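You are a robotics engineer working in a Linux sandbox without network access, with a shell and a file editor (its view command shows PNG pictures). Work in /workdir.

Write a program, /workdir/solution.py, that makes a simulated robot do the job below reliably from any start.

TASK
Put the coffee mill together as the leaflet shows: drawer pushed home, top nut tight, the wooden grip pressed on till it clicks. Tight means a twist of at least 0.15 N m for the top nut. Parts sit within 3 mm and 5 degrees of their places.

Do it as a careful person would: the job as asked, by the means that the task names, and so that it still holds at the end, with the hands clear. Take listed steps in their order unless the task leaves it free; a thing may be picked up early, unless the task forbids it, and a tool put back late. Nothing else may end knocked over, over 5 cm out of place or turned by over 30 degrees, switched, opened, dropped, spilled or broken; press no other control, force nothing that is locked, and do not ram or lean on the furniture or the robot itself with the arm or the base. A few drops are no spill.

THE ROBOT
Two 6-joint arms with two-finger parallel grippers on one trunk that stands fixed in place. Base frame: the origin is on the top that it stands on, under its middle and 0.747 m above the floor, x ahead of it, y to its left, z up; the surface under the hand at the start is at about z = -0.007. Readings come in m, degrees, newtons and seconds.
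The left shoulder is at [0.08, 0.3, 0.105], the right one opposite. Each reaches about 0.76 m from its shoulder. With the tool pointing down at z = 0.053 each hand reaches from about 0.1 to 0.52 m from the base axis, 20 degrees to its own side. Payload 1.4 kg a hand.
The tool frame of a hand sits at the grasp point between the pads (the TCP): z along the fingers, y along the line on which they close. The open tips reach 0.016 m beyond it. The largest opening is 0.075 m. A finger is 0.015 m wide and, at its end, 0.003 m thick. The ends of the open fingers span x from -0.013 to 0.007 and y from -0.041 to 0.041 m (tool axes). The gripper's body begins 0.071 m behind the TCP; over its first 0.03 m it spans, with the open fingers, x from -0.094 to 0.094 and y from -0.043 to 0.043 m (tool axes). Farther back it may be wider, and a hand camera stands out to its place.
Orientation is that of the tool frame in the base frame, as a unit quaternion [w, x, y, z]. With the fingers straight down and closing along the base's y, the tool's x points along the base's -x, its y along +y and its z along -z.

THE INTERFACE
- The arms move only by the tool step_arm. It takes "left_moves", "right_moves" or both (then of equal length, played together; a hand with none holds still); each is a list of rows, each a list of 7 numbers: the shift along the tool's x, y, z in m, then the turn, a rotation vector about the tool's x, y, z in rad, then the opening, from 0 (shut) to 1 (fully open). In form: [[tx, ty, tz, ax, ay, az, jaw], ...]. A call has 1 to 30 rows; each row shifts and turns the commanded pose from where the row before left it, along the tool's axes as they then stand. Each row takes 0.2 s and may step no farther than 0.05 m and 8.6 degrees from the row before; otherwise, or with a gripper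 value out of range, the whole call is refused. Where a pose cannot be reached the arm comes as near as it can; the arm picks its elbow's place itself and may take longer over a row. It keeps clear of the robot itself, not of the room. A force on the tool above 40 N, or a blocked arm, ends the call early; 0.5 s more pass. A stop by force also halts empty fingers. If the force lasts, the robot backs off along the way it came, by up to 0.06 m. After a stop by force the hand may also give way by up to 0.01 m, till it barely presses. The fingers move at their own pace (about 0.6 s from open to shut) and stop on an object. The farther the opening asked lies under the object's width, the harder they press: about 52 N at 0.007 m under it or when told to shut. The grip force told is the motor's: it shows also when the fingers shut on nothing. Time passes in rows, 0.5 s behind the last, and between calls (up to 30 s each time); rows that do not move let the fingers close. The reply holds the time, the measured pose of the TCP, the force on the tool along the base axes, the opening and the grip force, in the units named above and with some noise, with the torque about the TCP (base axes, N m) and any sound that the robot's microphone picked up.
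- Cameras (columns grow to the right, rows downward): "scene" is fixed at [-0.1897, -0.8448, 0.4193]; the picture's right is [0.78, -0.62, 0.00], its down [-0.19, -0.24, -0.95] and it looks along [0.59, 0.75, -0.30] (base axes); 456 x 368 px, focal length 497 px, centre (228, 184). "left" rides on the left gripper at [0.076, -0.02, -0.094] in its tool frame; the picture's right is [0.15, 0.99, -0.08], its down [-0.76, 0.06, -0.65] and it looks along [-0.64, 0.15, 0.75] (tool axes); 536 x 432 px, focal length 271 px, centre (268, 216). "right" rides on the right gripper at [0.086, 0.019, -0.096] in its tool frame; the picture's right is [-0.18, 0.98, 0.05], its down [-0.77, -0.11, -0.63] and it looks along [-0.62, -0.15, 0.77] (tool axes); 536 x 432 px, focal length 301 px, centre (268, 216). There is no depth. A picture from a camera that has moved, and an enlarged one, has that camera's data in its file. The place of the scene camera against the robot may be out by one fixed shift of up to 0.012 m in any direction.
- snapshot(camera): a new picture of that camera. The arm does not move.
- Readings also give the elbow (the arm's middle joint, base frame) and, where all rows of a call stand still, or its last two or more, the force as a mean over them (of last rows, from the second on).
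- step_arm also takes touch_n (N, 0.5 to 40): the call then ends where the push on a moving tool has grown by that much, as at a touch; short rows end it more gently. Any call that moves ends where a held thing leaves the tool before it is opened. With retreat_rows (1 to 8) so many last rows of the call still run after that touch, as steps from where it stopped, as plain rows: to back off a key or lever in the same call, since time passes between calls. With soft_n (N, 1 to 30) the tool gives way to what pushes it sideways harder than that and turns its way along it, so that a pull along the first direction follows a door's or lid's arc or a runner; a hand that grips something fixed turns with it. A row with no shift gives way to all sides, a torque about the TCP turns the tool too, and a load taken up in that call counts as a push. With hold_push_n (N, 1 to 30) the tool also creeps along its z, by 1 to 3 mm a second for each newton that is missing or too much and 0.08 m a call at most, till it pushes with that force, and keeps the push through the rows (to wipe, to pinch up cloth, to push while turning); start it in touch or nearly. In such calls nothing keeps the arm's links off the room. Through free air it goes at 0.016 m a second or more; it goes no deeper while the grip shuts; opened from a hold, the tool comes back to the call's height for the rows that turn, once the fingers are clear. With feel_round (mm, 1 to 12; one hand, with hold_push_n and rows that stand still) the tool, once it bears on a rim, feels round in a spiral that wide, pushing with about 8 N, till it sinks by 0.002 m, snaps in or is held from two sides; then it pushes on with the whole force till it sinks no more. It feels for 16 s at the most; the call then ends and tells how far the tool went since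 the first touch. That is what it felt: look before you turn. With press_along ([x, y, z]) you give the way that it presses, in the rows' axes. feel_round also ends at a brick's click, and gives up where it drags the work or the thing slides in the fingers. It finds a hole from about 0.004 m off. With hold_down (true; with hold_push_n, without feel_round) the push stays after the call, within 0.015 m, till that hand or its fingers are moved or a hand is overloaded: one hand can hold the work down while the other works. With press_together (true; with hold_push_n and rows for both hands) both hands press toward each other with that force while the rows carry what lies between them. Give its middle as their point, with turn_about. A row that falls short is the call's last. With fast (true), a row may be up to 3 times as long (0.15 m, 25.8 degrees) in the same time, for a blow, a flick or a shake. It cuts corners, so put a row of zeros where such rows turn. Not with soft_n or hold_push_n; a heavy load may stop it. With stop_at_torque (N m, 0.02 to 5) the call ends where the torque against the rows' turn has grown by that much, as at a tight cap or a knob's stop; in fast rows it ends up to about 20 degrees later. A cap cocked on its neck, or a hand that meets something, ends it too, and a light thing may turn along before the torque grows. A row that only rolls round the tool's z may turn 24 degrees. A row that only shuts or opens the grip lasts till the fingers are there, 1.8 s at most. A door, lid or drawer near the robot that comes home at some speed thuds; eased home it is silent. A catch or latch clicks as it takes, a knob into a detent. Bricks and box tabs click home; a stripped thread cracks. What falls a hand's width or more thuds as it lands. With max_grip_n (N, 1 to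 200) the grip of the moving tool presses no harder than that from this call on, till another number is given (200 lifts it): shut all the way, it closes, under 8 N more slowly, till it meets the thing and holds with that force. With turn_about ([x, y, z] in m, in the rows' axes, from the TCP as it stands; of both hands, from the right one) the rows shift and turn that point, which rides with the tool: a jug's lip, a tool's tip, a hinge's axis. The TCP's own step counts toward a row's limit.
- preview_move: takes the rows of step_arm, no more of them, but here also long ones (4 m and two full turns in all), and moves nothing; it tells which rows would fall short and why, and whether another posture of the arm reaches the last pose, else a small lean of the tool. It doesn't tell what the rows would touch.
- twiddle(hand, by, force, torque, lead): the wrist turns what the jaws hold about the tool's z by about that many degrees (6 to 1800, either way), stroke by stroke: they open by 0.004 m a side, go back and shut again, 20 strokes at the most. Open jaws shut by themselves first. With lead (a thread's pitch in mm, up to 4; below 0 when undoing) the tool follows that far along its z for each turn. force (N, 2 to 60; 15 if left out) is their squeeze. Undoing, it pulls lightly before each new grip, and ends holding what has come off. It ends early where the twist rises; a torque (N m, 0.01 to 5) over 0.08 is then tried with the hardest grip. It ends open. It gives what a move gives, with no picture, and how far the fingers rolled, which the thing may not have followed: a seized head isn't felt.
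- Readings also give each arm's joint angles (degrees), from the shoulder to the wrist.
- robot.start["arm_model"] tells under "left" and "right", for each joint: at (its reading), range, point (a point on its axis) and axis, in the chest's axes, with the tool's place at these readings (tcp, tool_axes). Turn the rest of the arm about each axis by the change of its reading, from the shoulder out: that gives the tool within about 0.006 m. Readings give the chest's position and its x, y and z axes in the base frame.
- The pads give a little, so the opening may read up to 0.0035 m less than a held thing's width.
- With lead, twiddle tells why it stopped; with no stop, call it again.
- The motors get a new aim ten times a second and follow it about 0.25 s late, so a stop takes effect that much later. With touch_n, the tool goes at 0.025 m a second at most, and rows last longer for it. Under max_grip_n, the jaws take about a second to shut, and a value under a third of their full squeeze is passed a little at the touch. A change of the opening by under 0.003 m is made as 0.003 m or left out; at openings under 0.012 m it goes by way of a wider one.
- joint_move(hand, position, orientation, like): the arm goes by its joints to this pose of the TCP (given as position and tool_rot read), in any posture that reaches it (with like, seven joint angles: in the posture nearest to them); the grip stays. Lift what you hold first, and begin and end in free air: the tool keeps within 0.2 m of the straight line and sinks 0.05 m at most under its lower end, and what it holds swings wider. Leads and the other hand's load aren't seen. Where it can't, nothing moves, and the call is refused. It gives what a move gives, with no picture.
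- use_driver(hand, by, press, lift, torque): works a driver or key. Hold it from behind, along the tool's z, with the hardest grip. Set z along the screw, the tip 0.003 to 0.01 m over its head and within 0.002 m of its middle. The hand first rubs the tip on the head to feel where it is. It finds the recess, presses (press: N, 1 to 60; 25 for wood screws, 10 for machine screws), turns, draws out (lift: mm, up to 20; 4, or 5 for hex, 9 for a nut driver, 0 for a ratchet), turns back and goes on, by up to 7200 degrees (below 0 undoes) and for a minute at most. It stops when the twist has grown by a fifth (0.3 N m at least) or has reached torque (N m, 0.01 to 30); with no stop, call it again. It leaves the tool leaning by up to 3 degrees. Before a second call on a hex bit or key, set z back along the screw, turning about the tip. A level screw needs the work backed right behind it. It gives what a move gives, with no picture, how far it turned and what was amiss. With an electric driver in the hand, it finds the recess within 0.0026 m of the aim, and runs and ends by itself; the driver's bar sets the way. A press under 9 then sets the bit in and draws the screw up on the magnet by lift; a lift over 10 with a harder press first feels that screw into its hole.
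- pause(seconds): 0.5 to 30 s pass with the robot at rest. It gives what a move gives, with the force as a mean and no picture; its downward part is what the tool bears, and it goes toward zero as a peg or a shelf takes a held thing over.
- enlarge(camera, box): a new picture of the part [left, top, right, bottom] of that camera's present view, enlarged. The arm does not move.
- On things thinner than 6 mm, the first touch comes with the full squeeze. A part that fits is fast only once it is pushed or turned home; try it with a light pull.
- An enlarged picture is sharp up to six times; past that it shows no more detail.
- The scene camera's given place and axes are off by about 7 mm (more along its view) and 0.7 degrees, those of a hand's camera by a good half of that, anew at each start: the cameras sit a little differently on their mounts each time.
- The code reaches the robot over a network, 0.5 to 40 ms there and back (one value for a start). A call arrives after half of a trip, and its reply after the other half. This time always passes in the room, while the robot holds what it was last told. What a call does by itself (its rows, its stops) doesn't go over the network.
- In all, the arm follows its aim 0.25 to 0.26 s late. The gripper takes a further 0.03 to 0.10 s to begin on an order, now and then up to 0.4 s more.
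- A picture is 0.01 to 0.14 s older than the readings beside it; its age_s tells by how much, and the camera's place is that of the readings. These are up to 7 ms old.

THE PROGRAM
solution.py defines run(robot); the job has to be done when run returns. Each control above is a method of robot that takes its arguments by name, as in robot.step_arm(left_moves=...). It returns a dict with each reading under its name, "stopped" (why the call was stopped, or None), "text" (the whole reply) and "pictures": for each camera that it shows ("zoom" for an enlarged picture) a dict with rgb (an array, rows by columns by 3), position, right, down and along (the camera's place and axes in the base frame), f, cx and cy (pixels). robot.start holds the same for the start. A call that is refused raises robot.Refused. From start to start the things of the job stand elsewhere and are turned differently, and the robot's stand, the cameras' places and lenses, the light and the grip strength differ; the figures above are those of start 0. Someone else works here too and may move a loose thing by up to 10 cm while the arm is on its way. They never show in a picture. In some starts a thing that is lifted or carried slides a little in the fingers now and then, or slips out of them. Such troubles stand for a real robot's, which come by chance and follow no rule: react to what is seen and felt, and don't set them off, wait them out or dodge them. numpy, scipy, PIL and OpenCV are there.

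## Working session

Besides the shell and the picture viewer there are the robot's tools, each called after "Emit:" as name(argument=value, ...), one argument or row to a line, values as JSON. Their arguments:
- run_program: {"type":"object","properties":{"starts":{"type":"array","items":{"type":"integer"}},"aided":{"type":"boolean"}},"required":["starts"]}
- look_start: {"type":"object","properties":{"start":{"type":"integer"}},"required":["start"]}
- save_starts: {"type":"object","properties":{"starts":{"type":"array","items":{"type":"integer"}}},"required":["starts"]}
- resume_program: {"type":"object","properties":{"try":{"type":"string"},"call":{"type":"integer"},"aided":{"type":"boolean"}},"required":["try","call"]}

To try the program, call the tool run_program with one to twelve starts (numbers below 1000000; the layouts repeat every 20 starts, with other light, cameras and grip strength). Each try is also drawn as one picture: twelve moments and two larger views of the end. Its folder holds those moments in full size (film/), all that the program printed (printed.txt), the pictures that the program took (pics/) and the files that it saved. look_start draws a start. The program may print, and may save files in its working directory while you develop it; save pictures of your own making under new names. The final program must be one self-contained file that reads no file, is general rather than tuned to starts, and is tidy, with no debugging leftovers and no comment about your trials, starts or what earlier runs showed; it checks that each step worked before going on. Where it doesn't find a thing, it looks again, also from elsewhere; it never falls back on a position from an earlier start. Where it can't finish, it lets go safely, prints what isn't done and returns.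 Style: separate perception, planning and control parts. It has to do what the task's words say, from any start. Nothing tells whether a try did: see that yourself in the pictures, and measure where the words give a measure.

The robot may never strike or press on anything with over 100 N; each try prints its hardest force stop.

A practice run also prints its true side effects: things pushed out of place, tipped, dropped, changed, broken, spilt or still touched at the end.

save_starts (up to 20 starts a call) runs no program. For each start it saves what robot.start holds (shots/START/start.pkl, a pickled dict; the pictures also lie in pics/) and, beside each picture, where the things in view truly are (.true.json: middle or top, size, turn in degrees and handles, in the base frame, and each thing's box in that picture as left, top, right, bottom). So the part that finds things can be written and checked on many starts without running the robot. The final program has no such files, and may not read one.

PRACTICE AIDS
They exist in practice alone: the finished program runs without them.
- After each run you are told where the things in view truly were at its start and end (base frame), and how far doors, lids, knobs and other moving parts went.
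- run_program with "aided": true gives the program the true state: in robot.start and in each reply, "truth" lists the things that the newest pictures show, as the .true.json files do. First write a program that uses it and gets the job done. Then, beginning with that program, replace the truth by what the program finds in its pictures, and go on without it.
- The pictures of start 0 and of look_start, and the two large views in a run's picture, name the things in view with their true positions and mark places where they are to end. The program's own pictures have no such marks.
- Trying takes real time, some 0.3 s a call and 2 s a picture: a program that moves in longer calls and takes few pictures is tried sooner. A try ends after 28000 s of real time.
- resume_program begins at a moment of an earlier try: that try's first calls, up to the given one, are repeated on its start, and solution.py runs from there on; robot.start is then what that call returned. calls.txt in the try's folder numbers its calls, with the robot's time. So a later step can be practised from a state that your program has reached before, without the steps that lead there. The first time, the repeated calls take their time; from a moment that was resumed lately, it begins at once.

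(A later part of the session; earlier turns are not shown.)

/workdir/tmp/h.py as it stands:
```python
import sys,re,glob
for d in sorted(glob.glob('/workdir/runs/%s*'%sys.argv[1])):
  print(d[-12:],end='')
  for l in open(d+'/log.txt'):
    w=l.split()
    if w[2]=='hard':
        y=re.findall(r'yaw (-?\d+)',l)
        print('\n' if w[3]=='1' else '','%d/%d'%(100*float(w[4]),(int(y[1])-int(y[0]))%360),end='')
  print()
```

```bash
cd /workdir; for s in 139 140 141 142 143; do echo == $s; grep -E "point |gripped|turned|trimmed" runs/060_start$s/log.txt | grep -v viewpoint | cut -c1-200; done; grep -n "def rel" -A16 dev/harness.py; python3 tmp/h.py 060 | cut -c1-250
```

```text
== 139
834 1136s point 41.08 TRUE crank c=[ 29.7  28.9 193. ] yaw 42 tilt 1 z [179. 208.] TRUE nut c=[ -0.5   1.8 200. ] yaw 164 tilt 1 z [191. 210.] 0.05
837 1153s gripped TRUE crank c=[ 29.7  28.9 193. ] yaw 41 tilt 1 z [179. 208.]
838 1155s turned TRUE crank c=[ 39.8   3.4 194. ] yaw 2 tilt 1 z [180. 208.] 0.08
839 1156s trimmed TRUE crank c=[ 40.    1.2 194. ] yaw 0 tilt 1 z [180. 208.]
843 1158s point 0.08 TRUE crank c=[ 40.    1.2 194. ] yaw 0 tilt 1 z [180. 208.] TRUE nut c=[ -0.5   1.8 200. ] yaw 123 tilt 1 z [191. 210.] -0.04
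== 140
1049 1561s point 213.25 TRUE crank c=[-35.2 -24.  192. ] yaw -147 tilt 1 z [177. 207.] TRUE nut c=[ -1.6  -2.3 199. ] yaw -123 tilt 1 z [190. 209.] -0.04
1057 1584s gripped TRUE crank c=[-35.7 -23.1 192. ] yaw -146 tilt 1 z [177. 207.]
1058 1587s turned TRUE crank c=[-17.4  37.1 192. ] yaw 112 tilt 1 z [178. 207.] 0.10
1061 1590s trimmed TRUE crank c=[-15.2  37.2 192. ] yaw 110 tilt 1 z [178. 207.]
1065 1592s point 110.41 TRUE crank c=[-15.2  37.2 192. ] yaw 110 tilt 1 z [178. 207.] TRUE nut c=[ -1.7  -0.  199. ] yaw 134 tilt 1 z [190. 209.] 0.06
1073 1616s gripped TRUE crank c=[-15.7  38.1 192. ] yaw 110 tilt 1 z [178. 207.]
1074 1620s turned TRUE crank c=[ 39.2   5.1 193. ] yaw 7 tilt 1 z [178. 207.] 0.08
1076 1622s trimmed TRUE crank c=[ 39.7   4.2 193. ] yaw 6 tilt 0 z [178. 207.]
1080 1624s point 6.68 TRUE crank c=[ 39.7   4.2 193. ] yaw 6 tilt 0 z [179. 207.] TRUE nut c=[ -0.9   0.5 199. ] yaw 30 tilt 0 z [190. 208.] 0.05
1084 1643s gripped TRUE crank c=[ 40.    5.6 193. ] yaw 6 tilt 0 z [179. 207.]
1085 1644s turned TRUE crank c=[ 39.9  -0.2 193. ] yaw 0 tilt 0 z [179. 207.] 0.09
1085 1644s trimmed TRUE crank c=[ 39.9  -0.2 193. ] yaw 0 tilt 0 z [179. 207.]
1089 1646s point -0.30 TRUE crank c=[ 39.9  -0.2 193. ] yaw -1 tilt 0 z [178. 207.] TRUE nut c=[ -0.9   0.5 199. ] yaw 23 tilt 0 z [190. 208.] 0.05
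== 141
991 1387s point 222.98 TRUE crank c=[-29.1 -28.2 190. ] yaw -137 tilt 0 z [176. 204.] TRUE nut c=[ -0.3  -0.4 197. ] yaw 97 tilt 0 z [188. 206.] 0.08
995 1405s gripped TRUE crank c=[-30.5 -27.9 190. ] yaw -136 tilt 1 z [176. 204.]
996 1408s turned TRUE crank c=[-23.5  32.3 190. ] yaw 123 tilt 1 z [176. 204.] 0.07
998 1410s trimmed TRUE crank c=[-21.5  34.7 190. ] yaw 120 tilt 1 z [175. 204.]
1002 1412s point 120.05 TRUE crank c=[-21.5  34.7 190. ] yaw 120 tilt 1 z [175. 204.] TRUE nut c=[ -0.9   0.4 197. ] yaw -6 tilt 1 z [187. 206.] -0.03
1006 1433s gripped TRUE crank c=[-22.   35.6 190. ] yaw 120 tilt 1 z [175. 204.]
1007 1436s turned TRUE crank c=[ 36.4  12.3 190. ] yaw 19 tilt 0 z [176. 204.] 0.03
1009 1438s trimmed TRUE crank c=[ 37.7  11.9 190. ] yaw 16 tilt 0 z [176. 204.]
1013 1440s point 16.09 TRUE crank c=[ 37.7  11.9 190. ] yaw 16 tilt 0 z [176. 204.] TRUE nut c=[ -0.9   0.4 197. ] yaw -110 tilt 0 z [188. 206.] -0.09
1016 1457s gripped TRUE crank c=[ 37.7  11.9 190. ] yaw 16 tilt 1 z [176. 204.]
1017 1459s turned TRUE crank c=[ 38.6   0.8 190. ] yaw 2 tilt 0 z [176. 204.] 0.06
1018 1460s trimmed TRUE crank c=[ 39.1  -0.1 190. ] yaw 0 tilt 0 z [176. 204.]
1022 1462s point -0.40 TRUE crank c=[ 39.1  -0.1 190. ] yaw 0 tilt 0 z [176. 204.] TRUE nut c=[ -0.9   0.4 197. ] yaw -126 tilt 0 z [188. 206.] -0.02
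== 142
872 1224s point 157.15 TRUE crank c=[-39.   15.4 185. ] yaw 157 tilt 1 z [171. 200.] TRUE nut c=[ -3.2  -0.7 193. ] yaw 167 tilt 1 z [184. 202.] 0.09
876 1243s gripped TRUE crank c=[-39.   15.4 185. ] yaw 158 tilt 1 z [171. 200.]
877 1247s turned TRUE crank c=[ 19.4  32.5 186. ] yaw 56 tilt 1 z [173. 200.] 0.11
879 1249s trimmed TRUE crank c=[ 21.1  31.5 186. ] yaw 54 tilt 1 z [173. 200.]
883 1251s point 53.94 TRUE crank c=[ 21.1  31.5 186. ] yaw 54 tilt 1 z [173. 200.] TRUE nut c=[ -2.7   0.2 193. ] yaw 64 tilt 1 z [184. 202.] 0.03
887 1271s gripped TRUE crank c=[ 21.1  31.5 186. ] yaw 54 tilt 1 z [173. 200.]
888 1274s turned TRUE crank c=[ 37.6   0.  187. ] yaw 0 tilt 1 z [173. 201.] 0.09
889 1274s trimmed TRUE crank c=[ 37.1  -0.9 187. ] yaw -1 tilt 1 z [173. 201.]
893 1276s point -0.53 TRUE crank c=[ 37.1  -0.9 187. ] yaw -1 tilt 1 z [173. 201.] TRUE nut c=[ -1.9  -0.3 193. ] yaw 10 tilt 1 z [184. 202.] -0.05
== 143
950 1263s point 226.92 TRUE crank c=[-28.8 -32.7 194.5] yaw -133 tilt 1 z [179. 209.] TRUE nut c=[ -0.7  -1.8 201.5] yaw 40 tilt 1 z [192. 211.] 0.06
955 1282s gripped TRUE crank c=[-28.4 -31.3 194.5] yaw -133 tilt 1 z [179. 209.]
956 1286s turned TRUE crank c=[-24.4  31.8 195.5] yaw 125 tilt 1 z [180. 209.] 0.12
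957 1287s trimmed TRUE crank c=[-22.7  32.9 195.5] yaw 123 tilt 1 z [180. 209.]
961 1289s point 123.60 TRUE crank c=[-22.7  32.9 195.5] yaw 123 tilt 1 z [180. 209.] TRUE nut c=[ -0.7  -1.8 201.5] yaw -63 tilt 1 z [192. 211.] -0.03
964 1308s gripped TRUE crank c=[-22.1  32.  195.5] yaw 124 tilt 1 z [180. 210.]
965 1311s turned TRUE crank c=[ 36.7  13.7 195.5] yaw 22 tilt 1 z [180. 210.] 0.07
966 1312s trimmed TRUE crank c=[ 38.6  12.5 195.5] yaw 20 tilt 0 z [180. 209.]
970 1314s point 19.94 TRUE crank c=[ 38.6  12.5 195.5] yaw 20 tilt 0 z [180. 209.] TRUE nut c=[  0.2  -1.3 201.5] yaw -167 tilt 0 z [192. 211.] -0.04
976 1335s gripped TRUE crank c=[ 38.6  12.5 195.5] yaw 21 tilt 1 z [180. 209.]
977 1337s turned TRUE crank c=[ 41.8  -0.7 195.5] yaw 1 tilt 0 z [180. 209.] 0.06
978 1338s trimmed TRUE crank c=[ 41.8  -0.7 194.5] yaw 1 tilt 0 z [180. 209.]
982 1340s point 0.69 TRUE crank c=[ 41.8  -0.7 194.5] yaw 1 tilt 0 z [180. 209.] TRUE nut c=[  1.   -0.7 201.5] yaw 174 tilt 0 z [192. 211.] -0.07
56:def rel(name,ref='mill'):
57-    """true pose of a part against the mill, from the truth (mm, deg)"""
58-    if not P.truth: return ''
59-    t,m=P.truth[aid.NAMES[name]],P.truth[aid.NAMES[ref]]; M=aid.truth_body(ref,m,m['size'][2]/.103)
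60-    return 'TRUE %s c=%s yaw %.0f tilt %.0f z %s'%(name,apply(inverse(M.pose),t['centre'])/MM,wrap(t['yaw']-m['yaw'],360),t.get('tilt',0),(np.array(t['foot_top_z'])-m['foot_top_z'][0])/MM)
61-def begin(robot,resume=None):
62-    global P,LOG
63-    P=Proxy(robot,resume[1] if resume else 0); LOG=open('log.txt','w')
64-    lib.dbg,lib.dbg_fit,lib.dbg_state,lib.dbg_mark,lib.dbg_true=dbg,dbg_fit,dbg_state,dbg_mark,rel
65-    if not hasattr(lib,'_patched'): draw.patch(lib); lib._patched=1
66-    if resume:
67-        job,P.truth,P.start=Un(open(glob.glob('/workdir/runs/%03d*/ck_%04d.pkl'%resume if isinstance(resume[0],int) else '/workdir/runs/%s/ck_%04d.pkl'%resume)[0],'rb')).load()
68-        return P,job
69-    return P,None
060_start139
 14/101 18/110 16/116 19/125 21/132 25/140 26/148 24/157 31/164 32/173 31/179 32/180 32/185
 28/190 34/200 25/205 23/206 35/209 37/218 44/225
 36/228 44/238
060_start140
 5/333 4/342 5/350 4/358 3/6 3/14 5/22 6/30 -2/39 1/46 3/54 5/62 3/70
 1/73 3/81 7/89 10/98 20/104 24/113 28/120 43/127
 5/135 7/143 11/151 12/159 8/167 8/175 12/184 14/190 20/198 16/207 15/215 13/222 17/230
 24/233 17/241 21/248 24/256 28/264 27/271 27/279 28/286 30/294 34/302 34/309 36/316 31/325
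 17/325 36/327 50/331
 36/332 27/333 35/333 50/335
060_start141
 4/349 0/358 3/6 4/14 0/22 1/30 0/38 5/46 1/56 3/63 3/72 2/79 2/88
 1/95 -1/103 3/111 5/119 5/127 4/135 -1/143 4/151 5/159 1/167 3/175 4/183 2/190
 3/196 4/204 2/212 5/220 6/228 5/236 7/244 6/252 6/260 6/268 8/276 5/284 9/292
 9/300 9/308 8/316 10/324 17/331 20/341 15/348 18/355 14/3 18/11 23/19 20/27 19/35
 23/40 23/49 22/57 26/65 25/73 30/80 36/88 36/97 33/104 33/111 34/119 12/121 21/122
 38/122
 38/126
060_start142
 2/14 1/23 2/30 4/38 2/47 3/54 6/63 3/71 3/79 2/87 9/95 4/103 4/111
 7/120 3/128 7/135 6/143 11/151 13/159 10/167 16/174 15/182 17/190 18/198 18/206 16/211
 14/216 18/224 17/233 17/241 24/248 26/257 22/264 26/272 26/280 28/288 28/294 31/302 24/310
 28/313 32/324 36/333 39/340
 27/341 42/351
060_start143
 2/315 2/323 0/332 3/340 3/348 3/356 4/4 6/12 4/20 8/28 5/36 4/44 8/52
 3/160 3/169 2/177 2/185 0/193 7/201 8/209 5/217 5/225 7/233 6/241 4/249 7/257
 3/265 6/273 2/281 3/289 7/297 4/305 6/313 6/321 7/329 7/337 5/345 5/353 6/1
 6/8 10/16 11/24 9/32 17/40 14/48 13/56 14/64 22/70 16/78 22/86 19/93 21/102
 21/104 28/117 30/127 28/134 34/142 35/150 32/158 37/165 37/173 42/180
 24/181 39/186
```

```bash
cd /workdir; grep -v '#DBG' -n src/*.py | awk -F: '{l=$0; sub(/^[^:]*:[^:]*:/,"",l); if (length(l)>120) print $0}'
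```

```text
src/32_fit.py:223:            score = fit.run().support() + fit.support(bodies[0]) + 2 * fit.support(bodies[0], where) - 0.03 * max(slacks)
src/36_room.py:77:                                16 - ndimage.distance_transform_edt(~surely_table) + ndimage.distance_transform_edt(surely_table)) * self.CELL
src/40_scene.py:167:        freedoms = [Freedom([table, *bodies], spread(0, 2, 0.4, 0))] + [Freedom([b], spread(1.5, 0, 0, 1.5)) for b in bodies]
src/42_tracking.py:121:        [shaft], views, [Freedom([shaft], spread(0.15, 0.15, 0, 3))], scene.stack, 0.3, np.arange(0, 60, 6) * DEG, flats)
src/48_grasps.py:106:    off = ((SEAT_TOP + 14 if body.shape is SHAPES["shaft"] else OVER_SHAFT) * MM - body.pose[2, 3]) * (body.pose[2, 3] > 0.05)
src/48_grasps.py:166:    return bool(beside < 4 * MM and -(10 if name == "nut" else 3) * MM < above < (2.3 + loose) * MM and tilt < (5 + 4 * loose) * DEG)
src/48_grasps.py:213:    points = [mill.point((0, 0, 172)) + apply(turn(2, azimuth), [radius * mill.scale, 0, 0]) for radius in (0.11, POST_RADIUS)]
src/50_planning.py:6:                          for x in np.linspace(7, np.interp(-z, (-16, 11, 34, 46), (-10, -28, -58, -94)), 2 + (16 - z) // 15)
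src/50_planning.py:81:    """The postures with the tool turned on the spot till given directions (tool axes) point up, where that is in reach."""
src/50_planning.py:104:    beyond = [np.abs(local[..., :2]) - 64, np.stack([np.abs(local[..., 0]) - 35, np.abs(local[..., 1] + lane) - lane], -1)]
src/50_planning.py:129:        sound = (tools[:, 2, 2] < -0.2) & (np.abs(tools[:, 2, 3] - 0.12) < 0.18) & (norm(tools[:, :2, 3], axis=1) > 0.16)
src/50_planning.py:165:        """Joint waypoints to a posture, which keep a load level. Near its ends the route may be as tight as they are."""
src/50_planning.py:177:            return all(np.all(self.clearance(arm, q[k::4], load=load) >= need[k::4]) for k in (0, 2, 1, 3) if k < len(q))
src/50_planning.py:257:        """Of some tool paths to a part, one for each of the grasps, the best as a transfer of the bare tool, or None."""
src/50_planning.py:347:            costs[live] += np.min([sum(self.effort(arm, lane_tools(mill.at(sites[live, None]), up), 0, mill.at(shift(-UP)), least)
src/50_planning.py:355:                names = sorted((name for name in crowding if self.hinders(name, mill.at(sites[k]))), key="drawer".__eq__)
src/50_planning.py:402:        space = np.min([cdist(spots[:, :2], others[:, :2]).min(1), distance_from_site(shift(-spots) @ site, [[0, 0, 0]]),
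src/50_planning.py:426:            with supposing(parts["mill"], "pose", site), supposing(parts[name], "pose", pose), supposing(self, "arms", arms):
src/60_control.py:184:            self.reply = self.robot.joint_move(hand=arm.side, position=pose[:3, 3].tolist(), orientation=quaternion.tolist(),
src/64_handling.py:129:                self.go(arm, self.planner.viewpoint(arm, [spot], 0.33, 55 * DEG, lambda ways: 5 * ways @ way, floor=0.16))
src/64_handling.py:209:        if not refit_standing(self.scene, name, self.views(arm, np.vstack([b.corners() for b in self.scene.group(name)]))):
src/70_job.py:10:LET_GO = {name: (2.6, 6.5) for name in SEATED} | {  # from how high (mm) a part is left to drop home: at first, and at last
src/70_job.py:120:                self.bring(arm, drawer_pose(mill, out, up), (0, DRAWER_LENGTH, 16), spread(1, 0.7, 1, 1), 12 if out > 100 else 2)
src/70_job.py:148:            way = drawer_pose(mill, [self.drawer_out() + 8, 0, -2], [misplacement("drawer", self.parts)[1] / MM, 0, 0]) @ push.grasp
src/70_job.py:187:        top = self.parts["mill"].point((0, 0, SEAT_TOP + 15)) if GATES[name][1] == "mill" else self.parts[GATES[name][1]].point(GATES[name][2])
src/70_job.py:226:        self.bring(arm, shift(arc / arc[2] * 2.5 * MM) @ gate_for(name, self.parts, yaw), mouth, spread(0.45, 1.5, 0.8, 1), on_arc=True)
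```

```bash
cd /workdir && cat src/40_scene.py src/36_room.py
```

```text
# ---------------------------------------------------------------------------
# Perception: the scene
# ---------------------------------------------------------------------------

@dataclass
class Looks:
    """How a part shows in the pictures."""
    support: float  # the share of its edges that the pictures have to confirm
    proof: float  # and the share in close-ups, where it is found anew
    period: int = 1  # the turn (degrees) after which its outline is much the same
    twins: int = 1  # how many turns are easily taken for each other
    tint: tuple = None


LOOKS = {  # in the order in which they are looked for
    "mill": Looks(0.38, 0.48, 90, 4),
    "hopper": Looks(0.33, 0.45),
    "lid": Looks(0.48, 0.58),
    "drawer": Looks(0.42, 0.55, 360, 2),
    "crank": Looks(0.42, 0.55, 360, 2, (-1.35, -0.04, -0.12)),
    "collar": Looks(0.42, 0.55, tint=(-0.35, 0.15, 0.7)),
    "holder": Looks(0.55, 0.65, 90, tint=(-0.3, 0.13, 0.16)),
    "grip": Looks(0.55, 0.65, 360, 2, (-0.4, 0.26, 0.36)),
    "nut": Looks(0.45, 0.55, tint=(-0.25, 0.17, 0.72)),
    "ring": Looks(0.34, 0.5, 180, tint=(-1.05, 0, 0)),
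    "shaft": Looks(0.4, 0.44, 360)}
RESTS = {name: [0] for name in LOOKS} | {  # how far (degrees) each part may lie tipped, the likeliest first
    "grip": [77, 0], "shaft": [95], "nut": [0, 90, 180], "collar": [0, 90], "ring": [0, 90, 180], "hopper": [0, 80]}
LEANS = {name: [18, 36, 58] for name in LOOKS} | {  # and how far when it has fallen against something
    "drawer": [17, -17, 34, -34], "crank": [15, -15, 30, -30], "shaft": [79, 111, 62, 128], "grip": [100]}
ROLLING = ("grip", "nut", "collar", "ring")
TINT_SPREAD = np.array([0.35, 0.08, 0.16])
SHAFT_IN_HOLDER = 6.3 * MM


def settled(body):
    """The body's pose, raised or lowered till it rests on the table."""
    edges = body.shape.edges
    return lifted(body.pose, -(apply(body.pose, edges[:, :3] * body.scale)[:, 2] - edges[:, 13] * body.scale).min())


def lying(body):
    return abs(body.pose[2, 2]) < 0.8


def yaw_on(mill, pose):
    return heading((inverse(mill.pose) @ pose)[..., :3, 0])


def doorway(x, y, z):
    return (np.abs(x) < 31) & (y < -43) & (z > 14) & (z < 50)


class Scene:
    """Where the parts are, in a frame whose z = 0 is the table."""

    def __init__(self):
        self.parts = {}
        self.room = None
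        self.stack = []  # the mill and the parts that are on it
        self.lost = set()  # the names of the parts that aren't where they were last seen
        self.fallen = set()  # and of those that may not rest flat on the table

    def name_of(self, body):
        return next(name for name, part in self.parts.items() if part is body)

    def group(self, name):
        """A part, and those that go wherever it goes."""
        if name == "mill" and self.stack:
            return self.stack
        if name in ("holder", "shaft") and "shaft" in self.parts:
            holder, shaft = self.parts["holder"], self.parts["shaft"]
            if holder.distance(shaft.point([(0, 0, 5)]))[0] < -8 * MM:
                return [holder, shaft] if name == "holder" else [shaft, holder]
        return [self.parts[name]] if name in self.parts else []

    def put(self, name, found):
        """Takes note of where a part has been found."""
        motion = found.pose @ inverse(self.parts.setdefault(name, found).pose)
        for body in self.group(name)[:1 if name == "shaft" else None]:
            body.pose = motion @ body.pose
        self.lost.discard(name)
        if name == "mill" and not self.stack:
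            self.stack.append(found)
        if name == "holder" and "shaft" not in self.parts:
            self.put("shaft", Body(SHAPES["shaft"], lifted(found.pose, SHAFT_IN_HOLDER), found.scale))

    def lose(self, name):
        self.lost.add(self.name_of(self.group(name)[-1]) if name == "shaft" else name)
        self.fallen |= self.lost - {"mill", "holder"}
        if self.parts[name] in self.stack[1:]:
            self.stack.remove(self.parts[name])
        return Trouble(f"the {name} isn't where it was")

    def others(self, name):
        """The parts that are known to be where they are, but for one and those that go with it."""
        return [body for other, body in self.parts.items() if body not in self.group(name) and other not in self.lost]

    def model(self, name, tip=0, axis=0):
        """A part that rests on the table, tipped by so many degrees."""
        body = Body(SHAPES[name], turn(axis, tip * DEG), self.parts["mill"].scale if "mill" in self.parts else 1.0)
        return body.at(settled(body))

    def search(self, name, volume):
        """The matches for a part that lies on the table, the best first."""
        looks, bodies, scores = LOOKS[name], [], []
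        fallen = name in self.fallen
        leans = itertools.product(LEANS[name] * fallen, (0, 1) if name in ("drawer", "crank") else (0,))
        for tip, axis in [*itertools.product(RESTS[name], (0,)), *leans]:
            if max(scores, default=0) > looks.support + 0.2 * (name in self.parts or name == "grip"):
                break
            model = self.model(name, tip, axis)
            step = 3 * MM / norm(model.corners()[0] - model.middle())
            for pose in volume.candidates(model, np.arange(0, (360 if tip % 180 else looks.period) * DEG, step)):
                for body, score in self.matches(name, model.at(pose), volume.views):
                    bodies.append(body)
                    scores.append(score - 0.03 * (tip != RESTS[name][0]) - 0.04 * (tip not in RESTS[name]))
        best = peaks(scores, np.array([body.middle() for body in bodies]), 0.03, 3, looks.support - 0.06 * fallen)
        dbg("search", name, *[np.r_[scores[k] * 100, bodies[k].middle() / MM, lean(bodies[k].pose) / DEG] for k in best])  #DBG
        return [bodies[k] for k in best]

    def suspects(self, name, volume):
        """The poses at which a closer look for a lost part is worth while; first those where the table was bare."""
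        found, model = self.search(name, volume), self.model(name, RESTS[name][0])
        if name not in ROLLING:
            return found
        spots = self.room.strangers(volume.views, self.others(name), volume.area)
        first = [next((body for body in found if norm((body.middle() - spot)[:2]) < 20 * MM),
                      model.at(shift((spot - model.middle()) * [1, 1, 0]) @ model.pose)) for spot in spots]
        return list(dict.fromkeys(first[:1] + found[:1] + first + found))

    def matches(self, name, guess, views):
        """Fits a part from a guess at its pose, in each of the turns that look alike; yields it with its score."""
        looks, group, others, middle = LOOKS[name], self.group(name), self.others(name), guess.middle()
        views = nearest_views(views, middle, 20 if name == "mill" else 9)
        fallen = name in self.fallen
        if len(views) < 2 or any(other.distance(guess.skin()).min() < -(1.5 + 5 * fallen) * MM
                                 or norm(other.middle() - middle) < 12 * MM for other in others):
            return
        in_clutter = self.room is not None and self.room.distance(middle * [[1, 1, 0]])[0] < 0
        odd = norm((tint(guess, views) - looks.tint) / TINT_SPREAD) if looks.tint else 0
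        twins = 2 if lying(guess) else looks.twins
        for yaw in np.arange(twins if odd < 7 else 0) * 2 * np.pi / twins:
            body = guess.at(about(middle, turn(2, yaw)) @ guess.pose)
            bodies = [body] + [rider.at(body.pose @ inverse(group[0].pose) @ rider.pose) for rider in group[1:]]
            freedom = Freedom(bodies, spread(3, 2, 4 * fallen, 5 * (lying(guess) or looks.period > 1)), middle)
            try:
                fit = Fit(bodies, views, [freedom], others, 0.015 * ("mill" not in self.parts)).run()
            except Trouble:
                continue
            score = fit.support(body if name == "holder" else None) - 0.06 * max(odd - 2, 0) - 0.1 * in_clutter
            if name == "mill" and len(bodies) > 1:
                score -= 0.1 * abs(wrap(yaw_on(group[0], body.pose)))
            elif name == "mill":
                confirmed, visible = fit.tally(where=doorway)
                score += 0.3 * (confirmed - 0.35 * visible) / (visible + 40)
            dbg("candidate", name, middle / MM, lean(body.pose) / DEG, fit.support(), score, level=3)  #DBG
            yield body, score

    def level(self, views, calibrations):
        """Fits the table's plane and the parts' common scale, and makes that plane z = 0."""
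        bodies = [body for name, body in self.parts.items() if name != "shaft"]
        height = np.median([(body.pose - settled(body))[2, 3] for body in bodies])
        table = Body(None, shift([0.3, 0, height]))
        for body in bodies:
            body.pose = lifted(settled(body), height)
        freedoms = [Freedom([table, *bodies], spread(0, 2, 0.4, 0))] + [Freedom([b], spread(1.5, 0, 0, 1.5)) for b in bodies]
        for _ in range(2):
            Fit(bodies, views, freedoms, scale_spread=0.015).run(search=False)
        change = shift([0.3, 0, 0]) @ inverse(table.pose)
        for thing in (*bodies, *views):
            thing.pose = change @ thing.pose
        if "shaft" in self.parts:
            holder, shaft = self.parts["holder"], self.parts["shaft"]
            shaft.pose, shaft.scale = lifted(holder.pose, SHAFT_IN_HOLDER), holder.scale
        for calibration in calibrations:
            calibration.told_base = change @ calibration.told_base
        dbg("level", to_twist(table.pose)[2:] / [MM, DEG, DEG, DEG], "scale %.4f" % bodies[0].scale)  #DBG
        return change
# ---------------------------------------------------------------------------
# Perception: everything but the mill's parts
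# ---------------------------------------------------------------------------

def disc(radius):
    steps = np.arange(-int(radius), int(radius) + 1)
    return np.hypot(*np.meshgrid(steps, steps)) <= radius


def boards(points):
    """Points that fill each flat, upright thing on which many of the given points lie."""
    points = points[points[:, 2] > 0.05]
    labels = connected_components(cdist(points, points) < 0.06, directed=False)[1]
    filled = [np.zeros((0, 3))]
    for label in np.flatnonzero(np.bincount(labels) >= 25):
        group = points[labels == label]
        for tolerance in (30 * MM, 12 * MM, 6 * MM):
            middle = group.mean(0)
            normal = np.linalg.svd(group - middle, full_matrices=False)[2][2]
            off = np.abs((group - middle) @ normal)
            group = group[off <= max(tolerance, np.median(off))]
        if np.median(off) < 3 * MM and abs(normal[2]) < 0.8:
            level = unit(np.cross(normal, UP))
            axes = np.array([level, np.cross(level, normal)])
            flat = (group - middle) @ axes.T
            area = np.array([flat.min(0) - [0.02, 0.08], flat.max(0) + 0.02])
            filled.append(middle + ground_cells(area, 4 * MM)[..., :2].reshape(-1, 2) @ axes)
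    return np.vstack(filled)


def texture(views, cells, parts, blur=1):
    """How strong an edge most pictures show at each cell, where no part hides it; infinite where none sees it."""
    strengths = []
    for view in views:
        mask, pixels = view.open_area(), view.project(cells)[0]
        for body in parts:
            view.blank(mask, body.skin(), 3 + blur)
        steep = norm(cells - view.pose[:3, 3], axis=-1) < 2.6 * view.pose[2, 3]
        strength = cv2.blur(np.sqrt(gradients(view)[..., ::2].sum(-1)).clip(max=12), (blur, blur))
        strengths.append(np.where(steep & (sample(mask, pixels) == 255), sample(strength, pixels), np.inf))
    rank = (0.35 * np.isfinite(strengths).sum(0, keepdims=True)).astype(int)
    return np.take_along_axis(np.sort(strengths, axis=0), rank, 0)[0]


class Room:
    """Where the table is bare, and how high things may stand elsewhere."""
    CELL = 5 * MM

    def __init__(self, views, points, parts):
        self.cells = ground_cells(WORK_AREA, self.CELL)
        self.busy = texture(views, self.cells, parts) > 4
        self.table = np.zeros_like(self.busy)
        points = points[np.min([body.distance(points) for body in parts], axis=0) > 20 * MM]
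        self.points = np.vstack([points[(cdist(points, points) < 0.04).sum(1) > 3], boards(points)])
        self.admit(parts)

    def admit(self, parts):
        """Takes the ground under some parts for bare table, and works out the maps."""
        for body in parts:
            self.table |= self.footprint(body.skin())
        from_parts = ndimage.distance_transform_edt(~self.table) * self.CELL
        busy = self.busy & (from_parts > 14 * MM)
        solid = ndimage.binary_opening(ndimage.binary_closing(busy, disc(2.5)), disc(2.3))
        busy &= solid | (from_parts > 35 * MM)  # thin streaks beside a part are its shadow
        labels = ndimage.label(busy, np.ones((3, 3)))[0]
        busy &= np.bincount(labels.ravel())[labels] > 8
        labels = ndimage.label(~(busy | ndimage.binary_closing(busy, disc(2.5))) | self.table)[0]
        bare = np.isin(labels, labels[self.table])
        inside = ndimage.distance_transform_edt(~bare) * self.CELL
        self.heights = np.where(bare, 0, np.clip(1.4 * (inside - 15 * MM), 20 * MM, 0.25))
        rows, columns, _ = self.index(self.points).round().astype(int)
        within = (rows >= 0) & (rows < bare.shape[0]) & (columns >= 0) & (columns < bare.shape[1])
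        np.maximum.at(self.heights, (rows[within], columns[within]), self.points[within, 2])
        feet = [base[:3, 3] + [0, 0.1 * SIDES[side], 0] for side, base in ARM_BASES.items()]
        surely_table = self.footprint(np.vstack([self.cells[self.table], feet]))
        self.space = np.minimum(ndimage.distance_transform_edt(self.heights < 8 * MM),
                                16 - ndimage.distance_transform_edt(~surely_table) + ndimage.distance_transform_edt(surely_table)) * self.CELL
        free = np.arange(0, 0.45, self.CELL) >= self.heights[..., None] - 2 * MM
        self.field = (ndimage.distance_transform_edt(free) * self.CELL).astype(np.float32) - 2 * MM

    def strangers(self, views, parts, area, count=2):
        """The spots within an area at which something other than the parts lies on table that was bare."""
        strength = np.nan_to_num(texture(views, self.cells + 10 * MM * UP, parts, 9), posinf=0)
        within = np.all((self.cells[..., :2] > area[0]) & (self.cells[..., :2] < area[1]), -1)
        scores = ndimage.gaussian_filter(strength * within * (self.space > 5 * MM), 2)
        cells = self.cells.reshape(-1, 3)
        return cells[peaks(scores.ravel(), cells, 0.05, count, 3.5)]

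    def index(self, points):
        return np.moveaxis((points - self.cells[0, 0]) / self.CELL, -1, 0)

    def footprint(self, points):
        hull = cv2.convexHull(self.index(points)[1::-1].T.round().astype(np.int32))
        return cv2.fillConvexPoly(np.zeros(self.busy.shape, np.uint8), hull, 1) > 0

    def distance(self, points):
        return ndimage.map_coordinates(self.field, self.index(points), order=1, mode="nearest")

    def bare(self, spots):
        """How far the table is bare all round each spot."""
        return ndimage.map_coordinates(self.space, self.index(spots)[:2], order=1)
```

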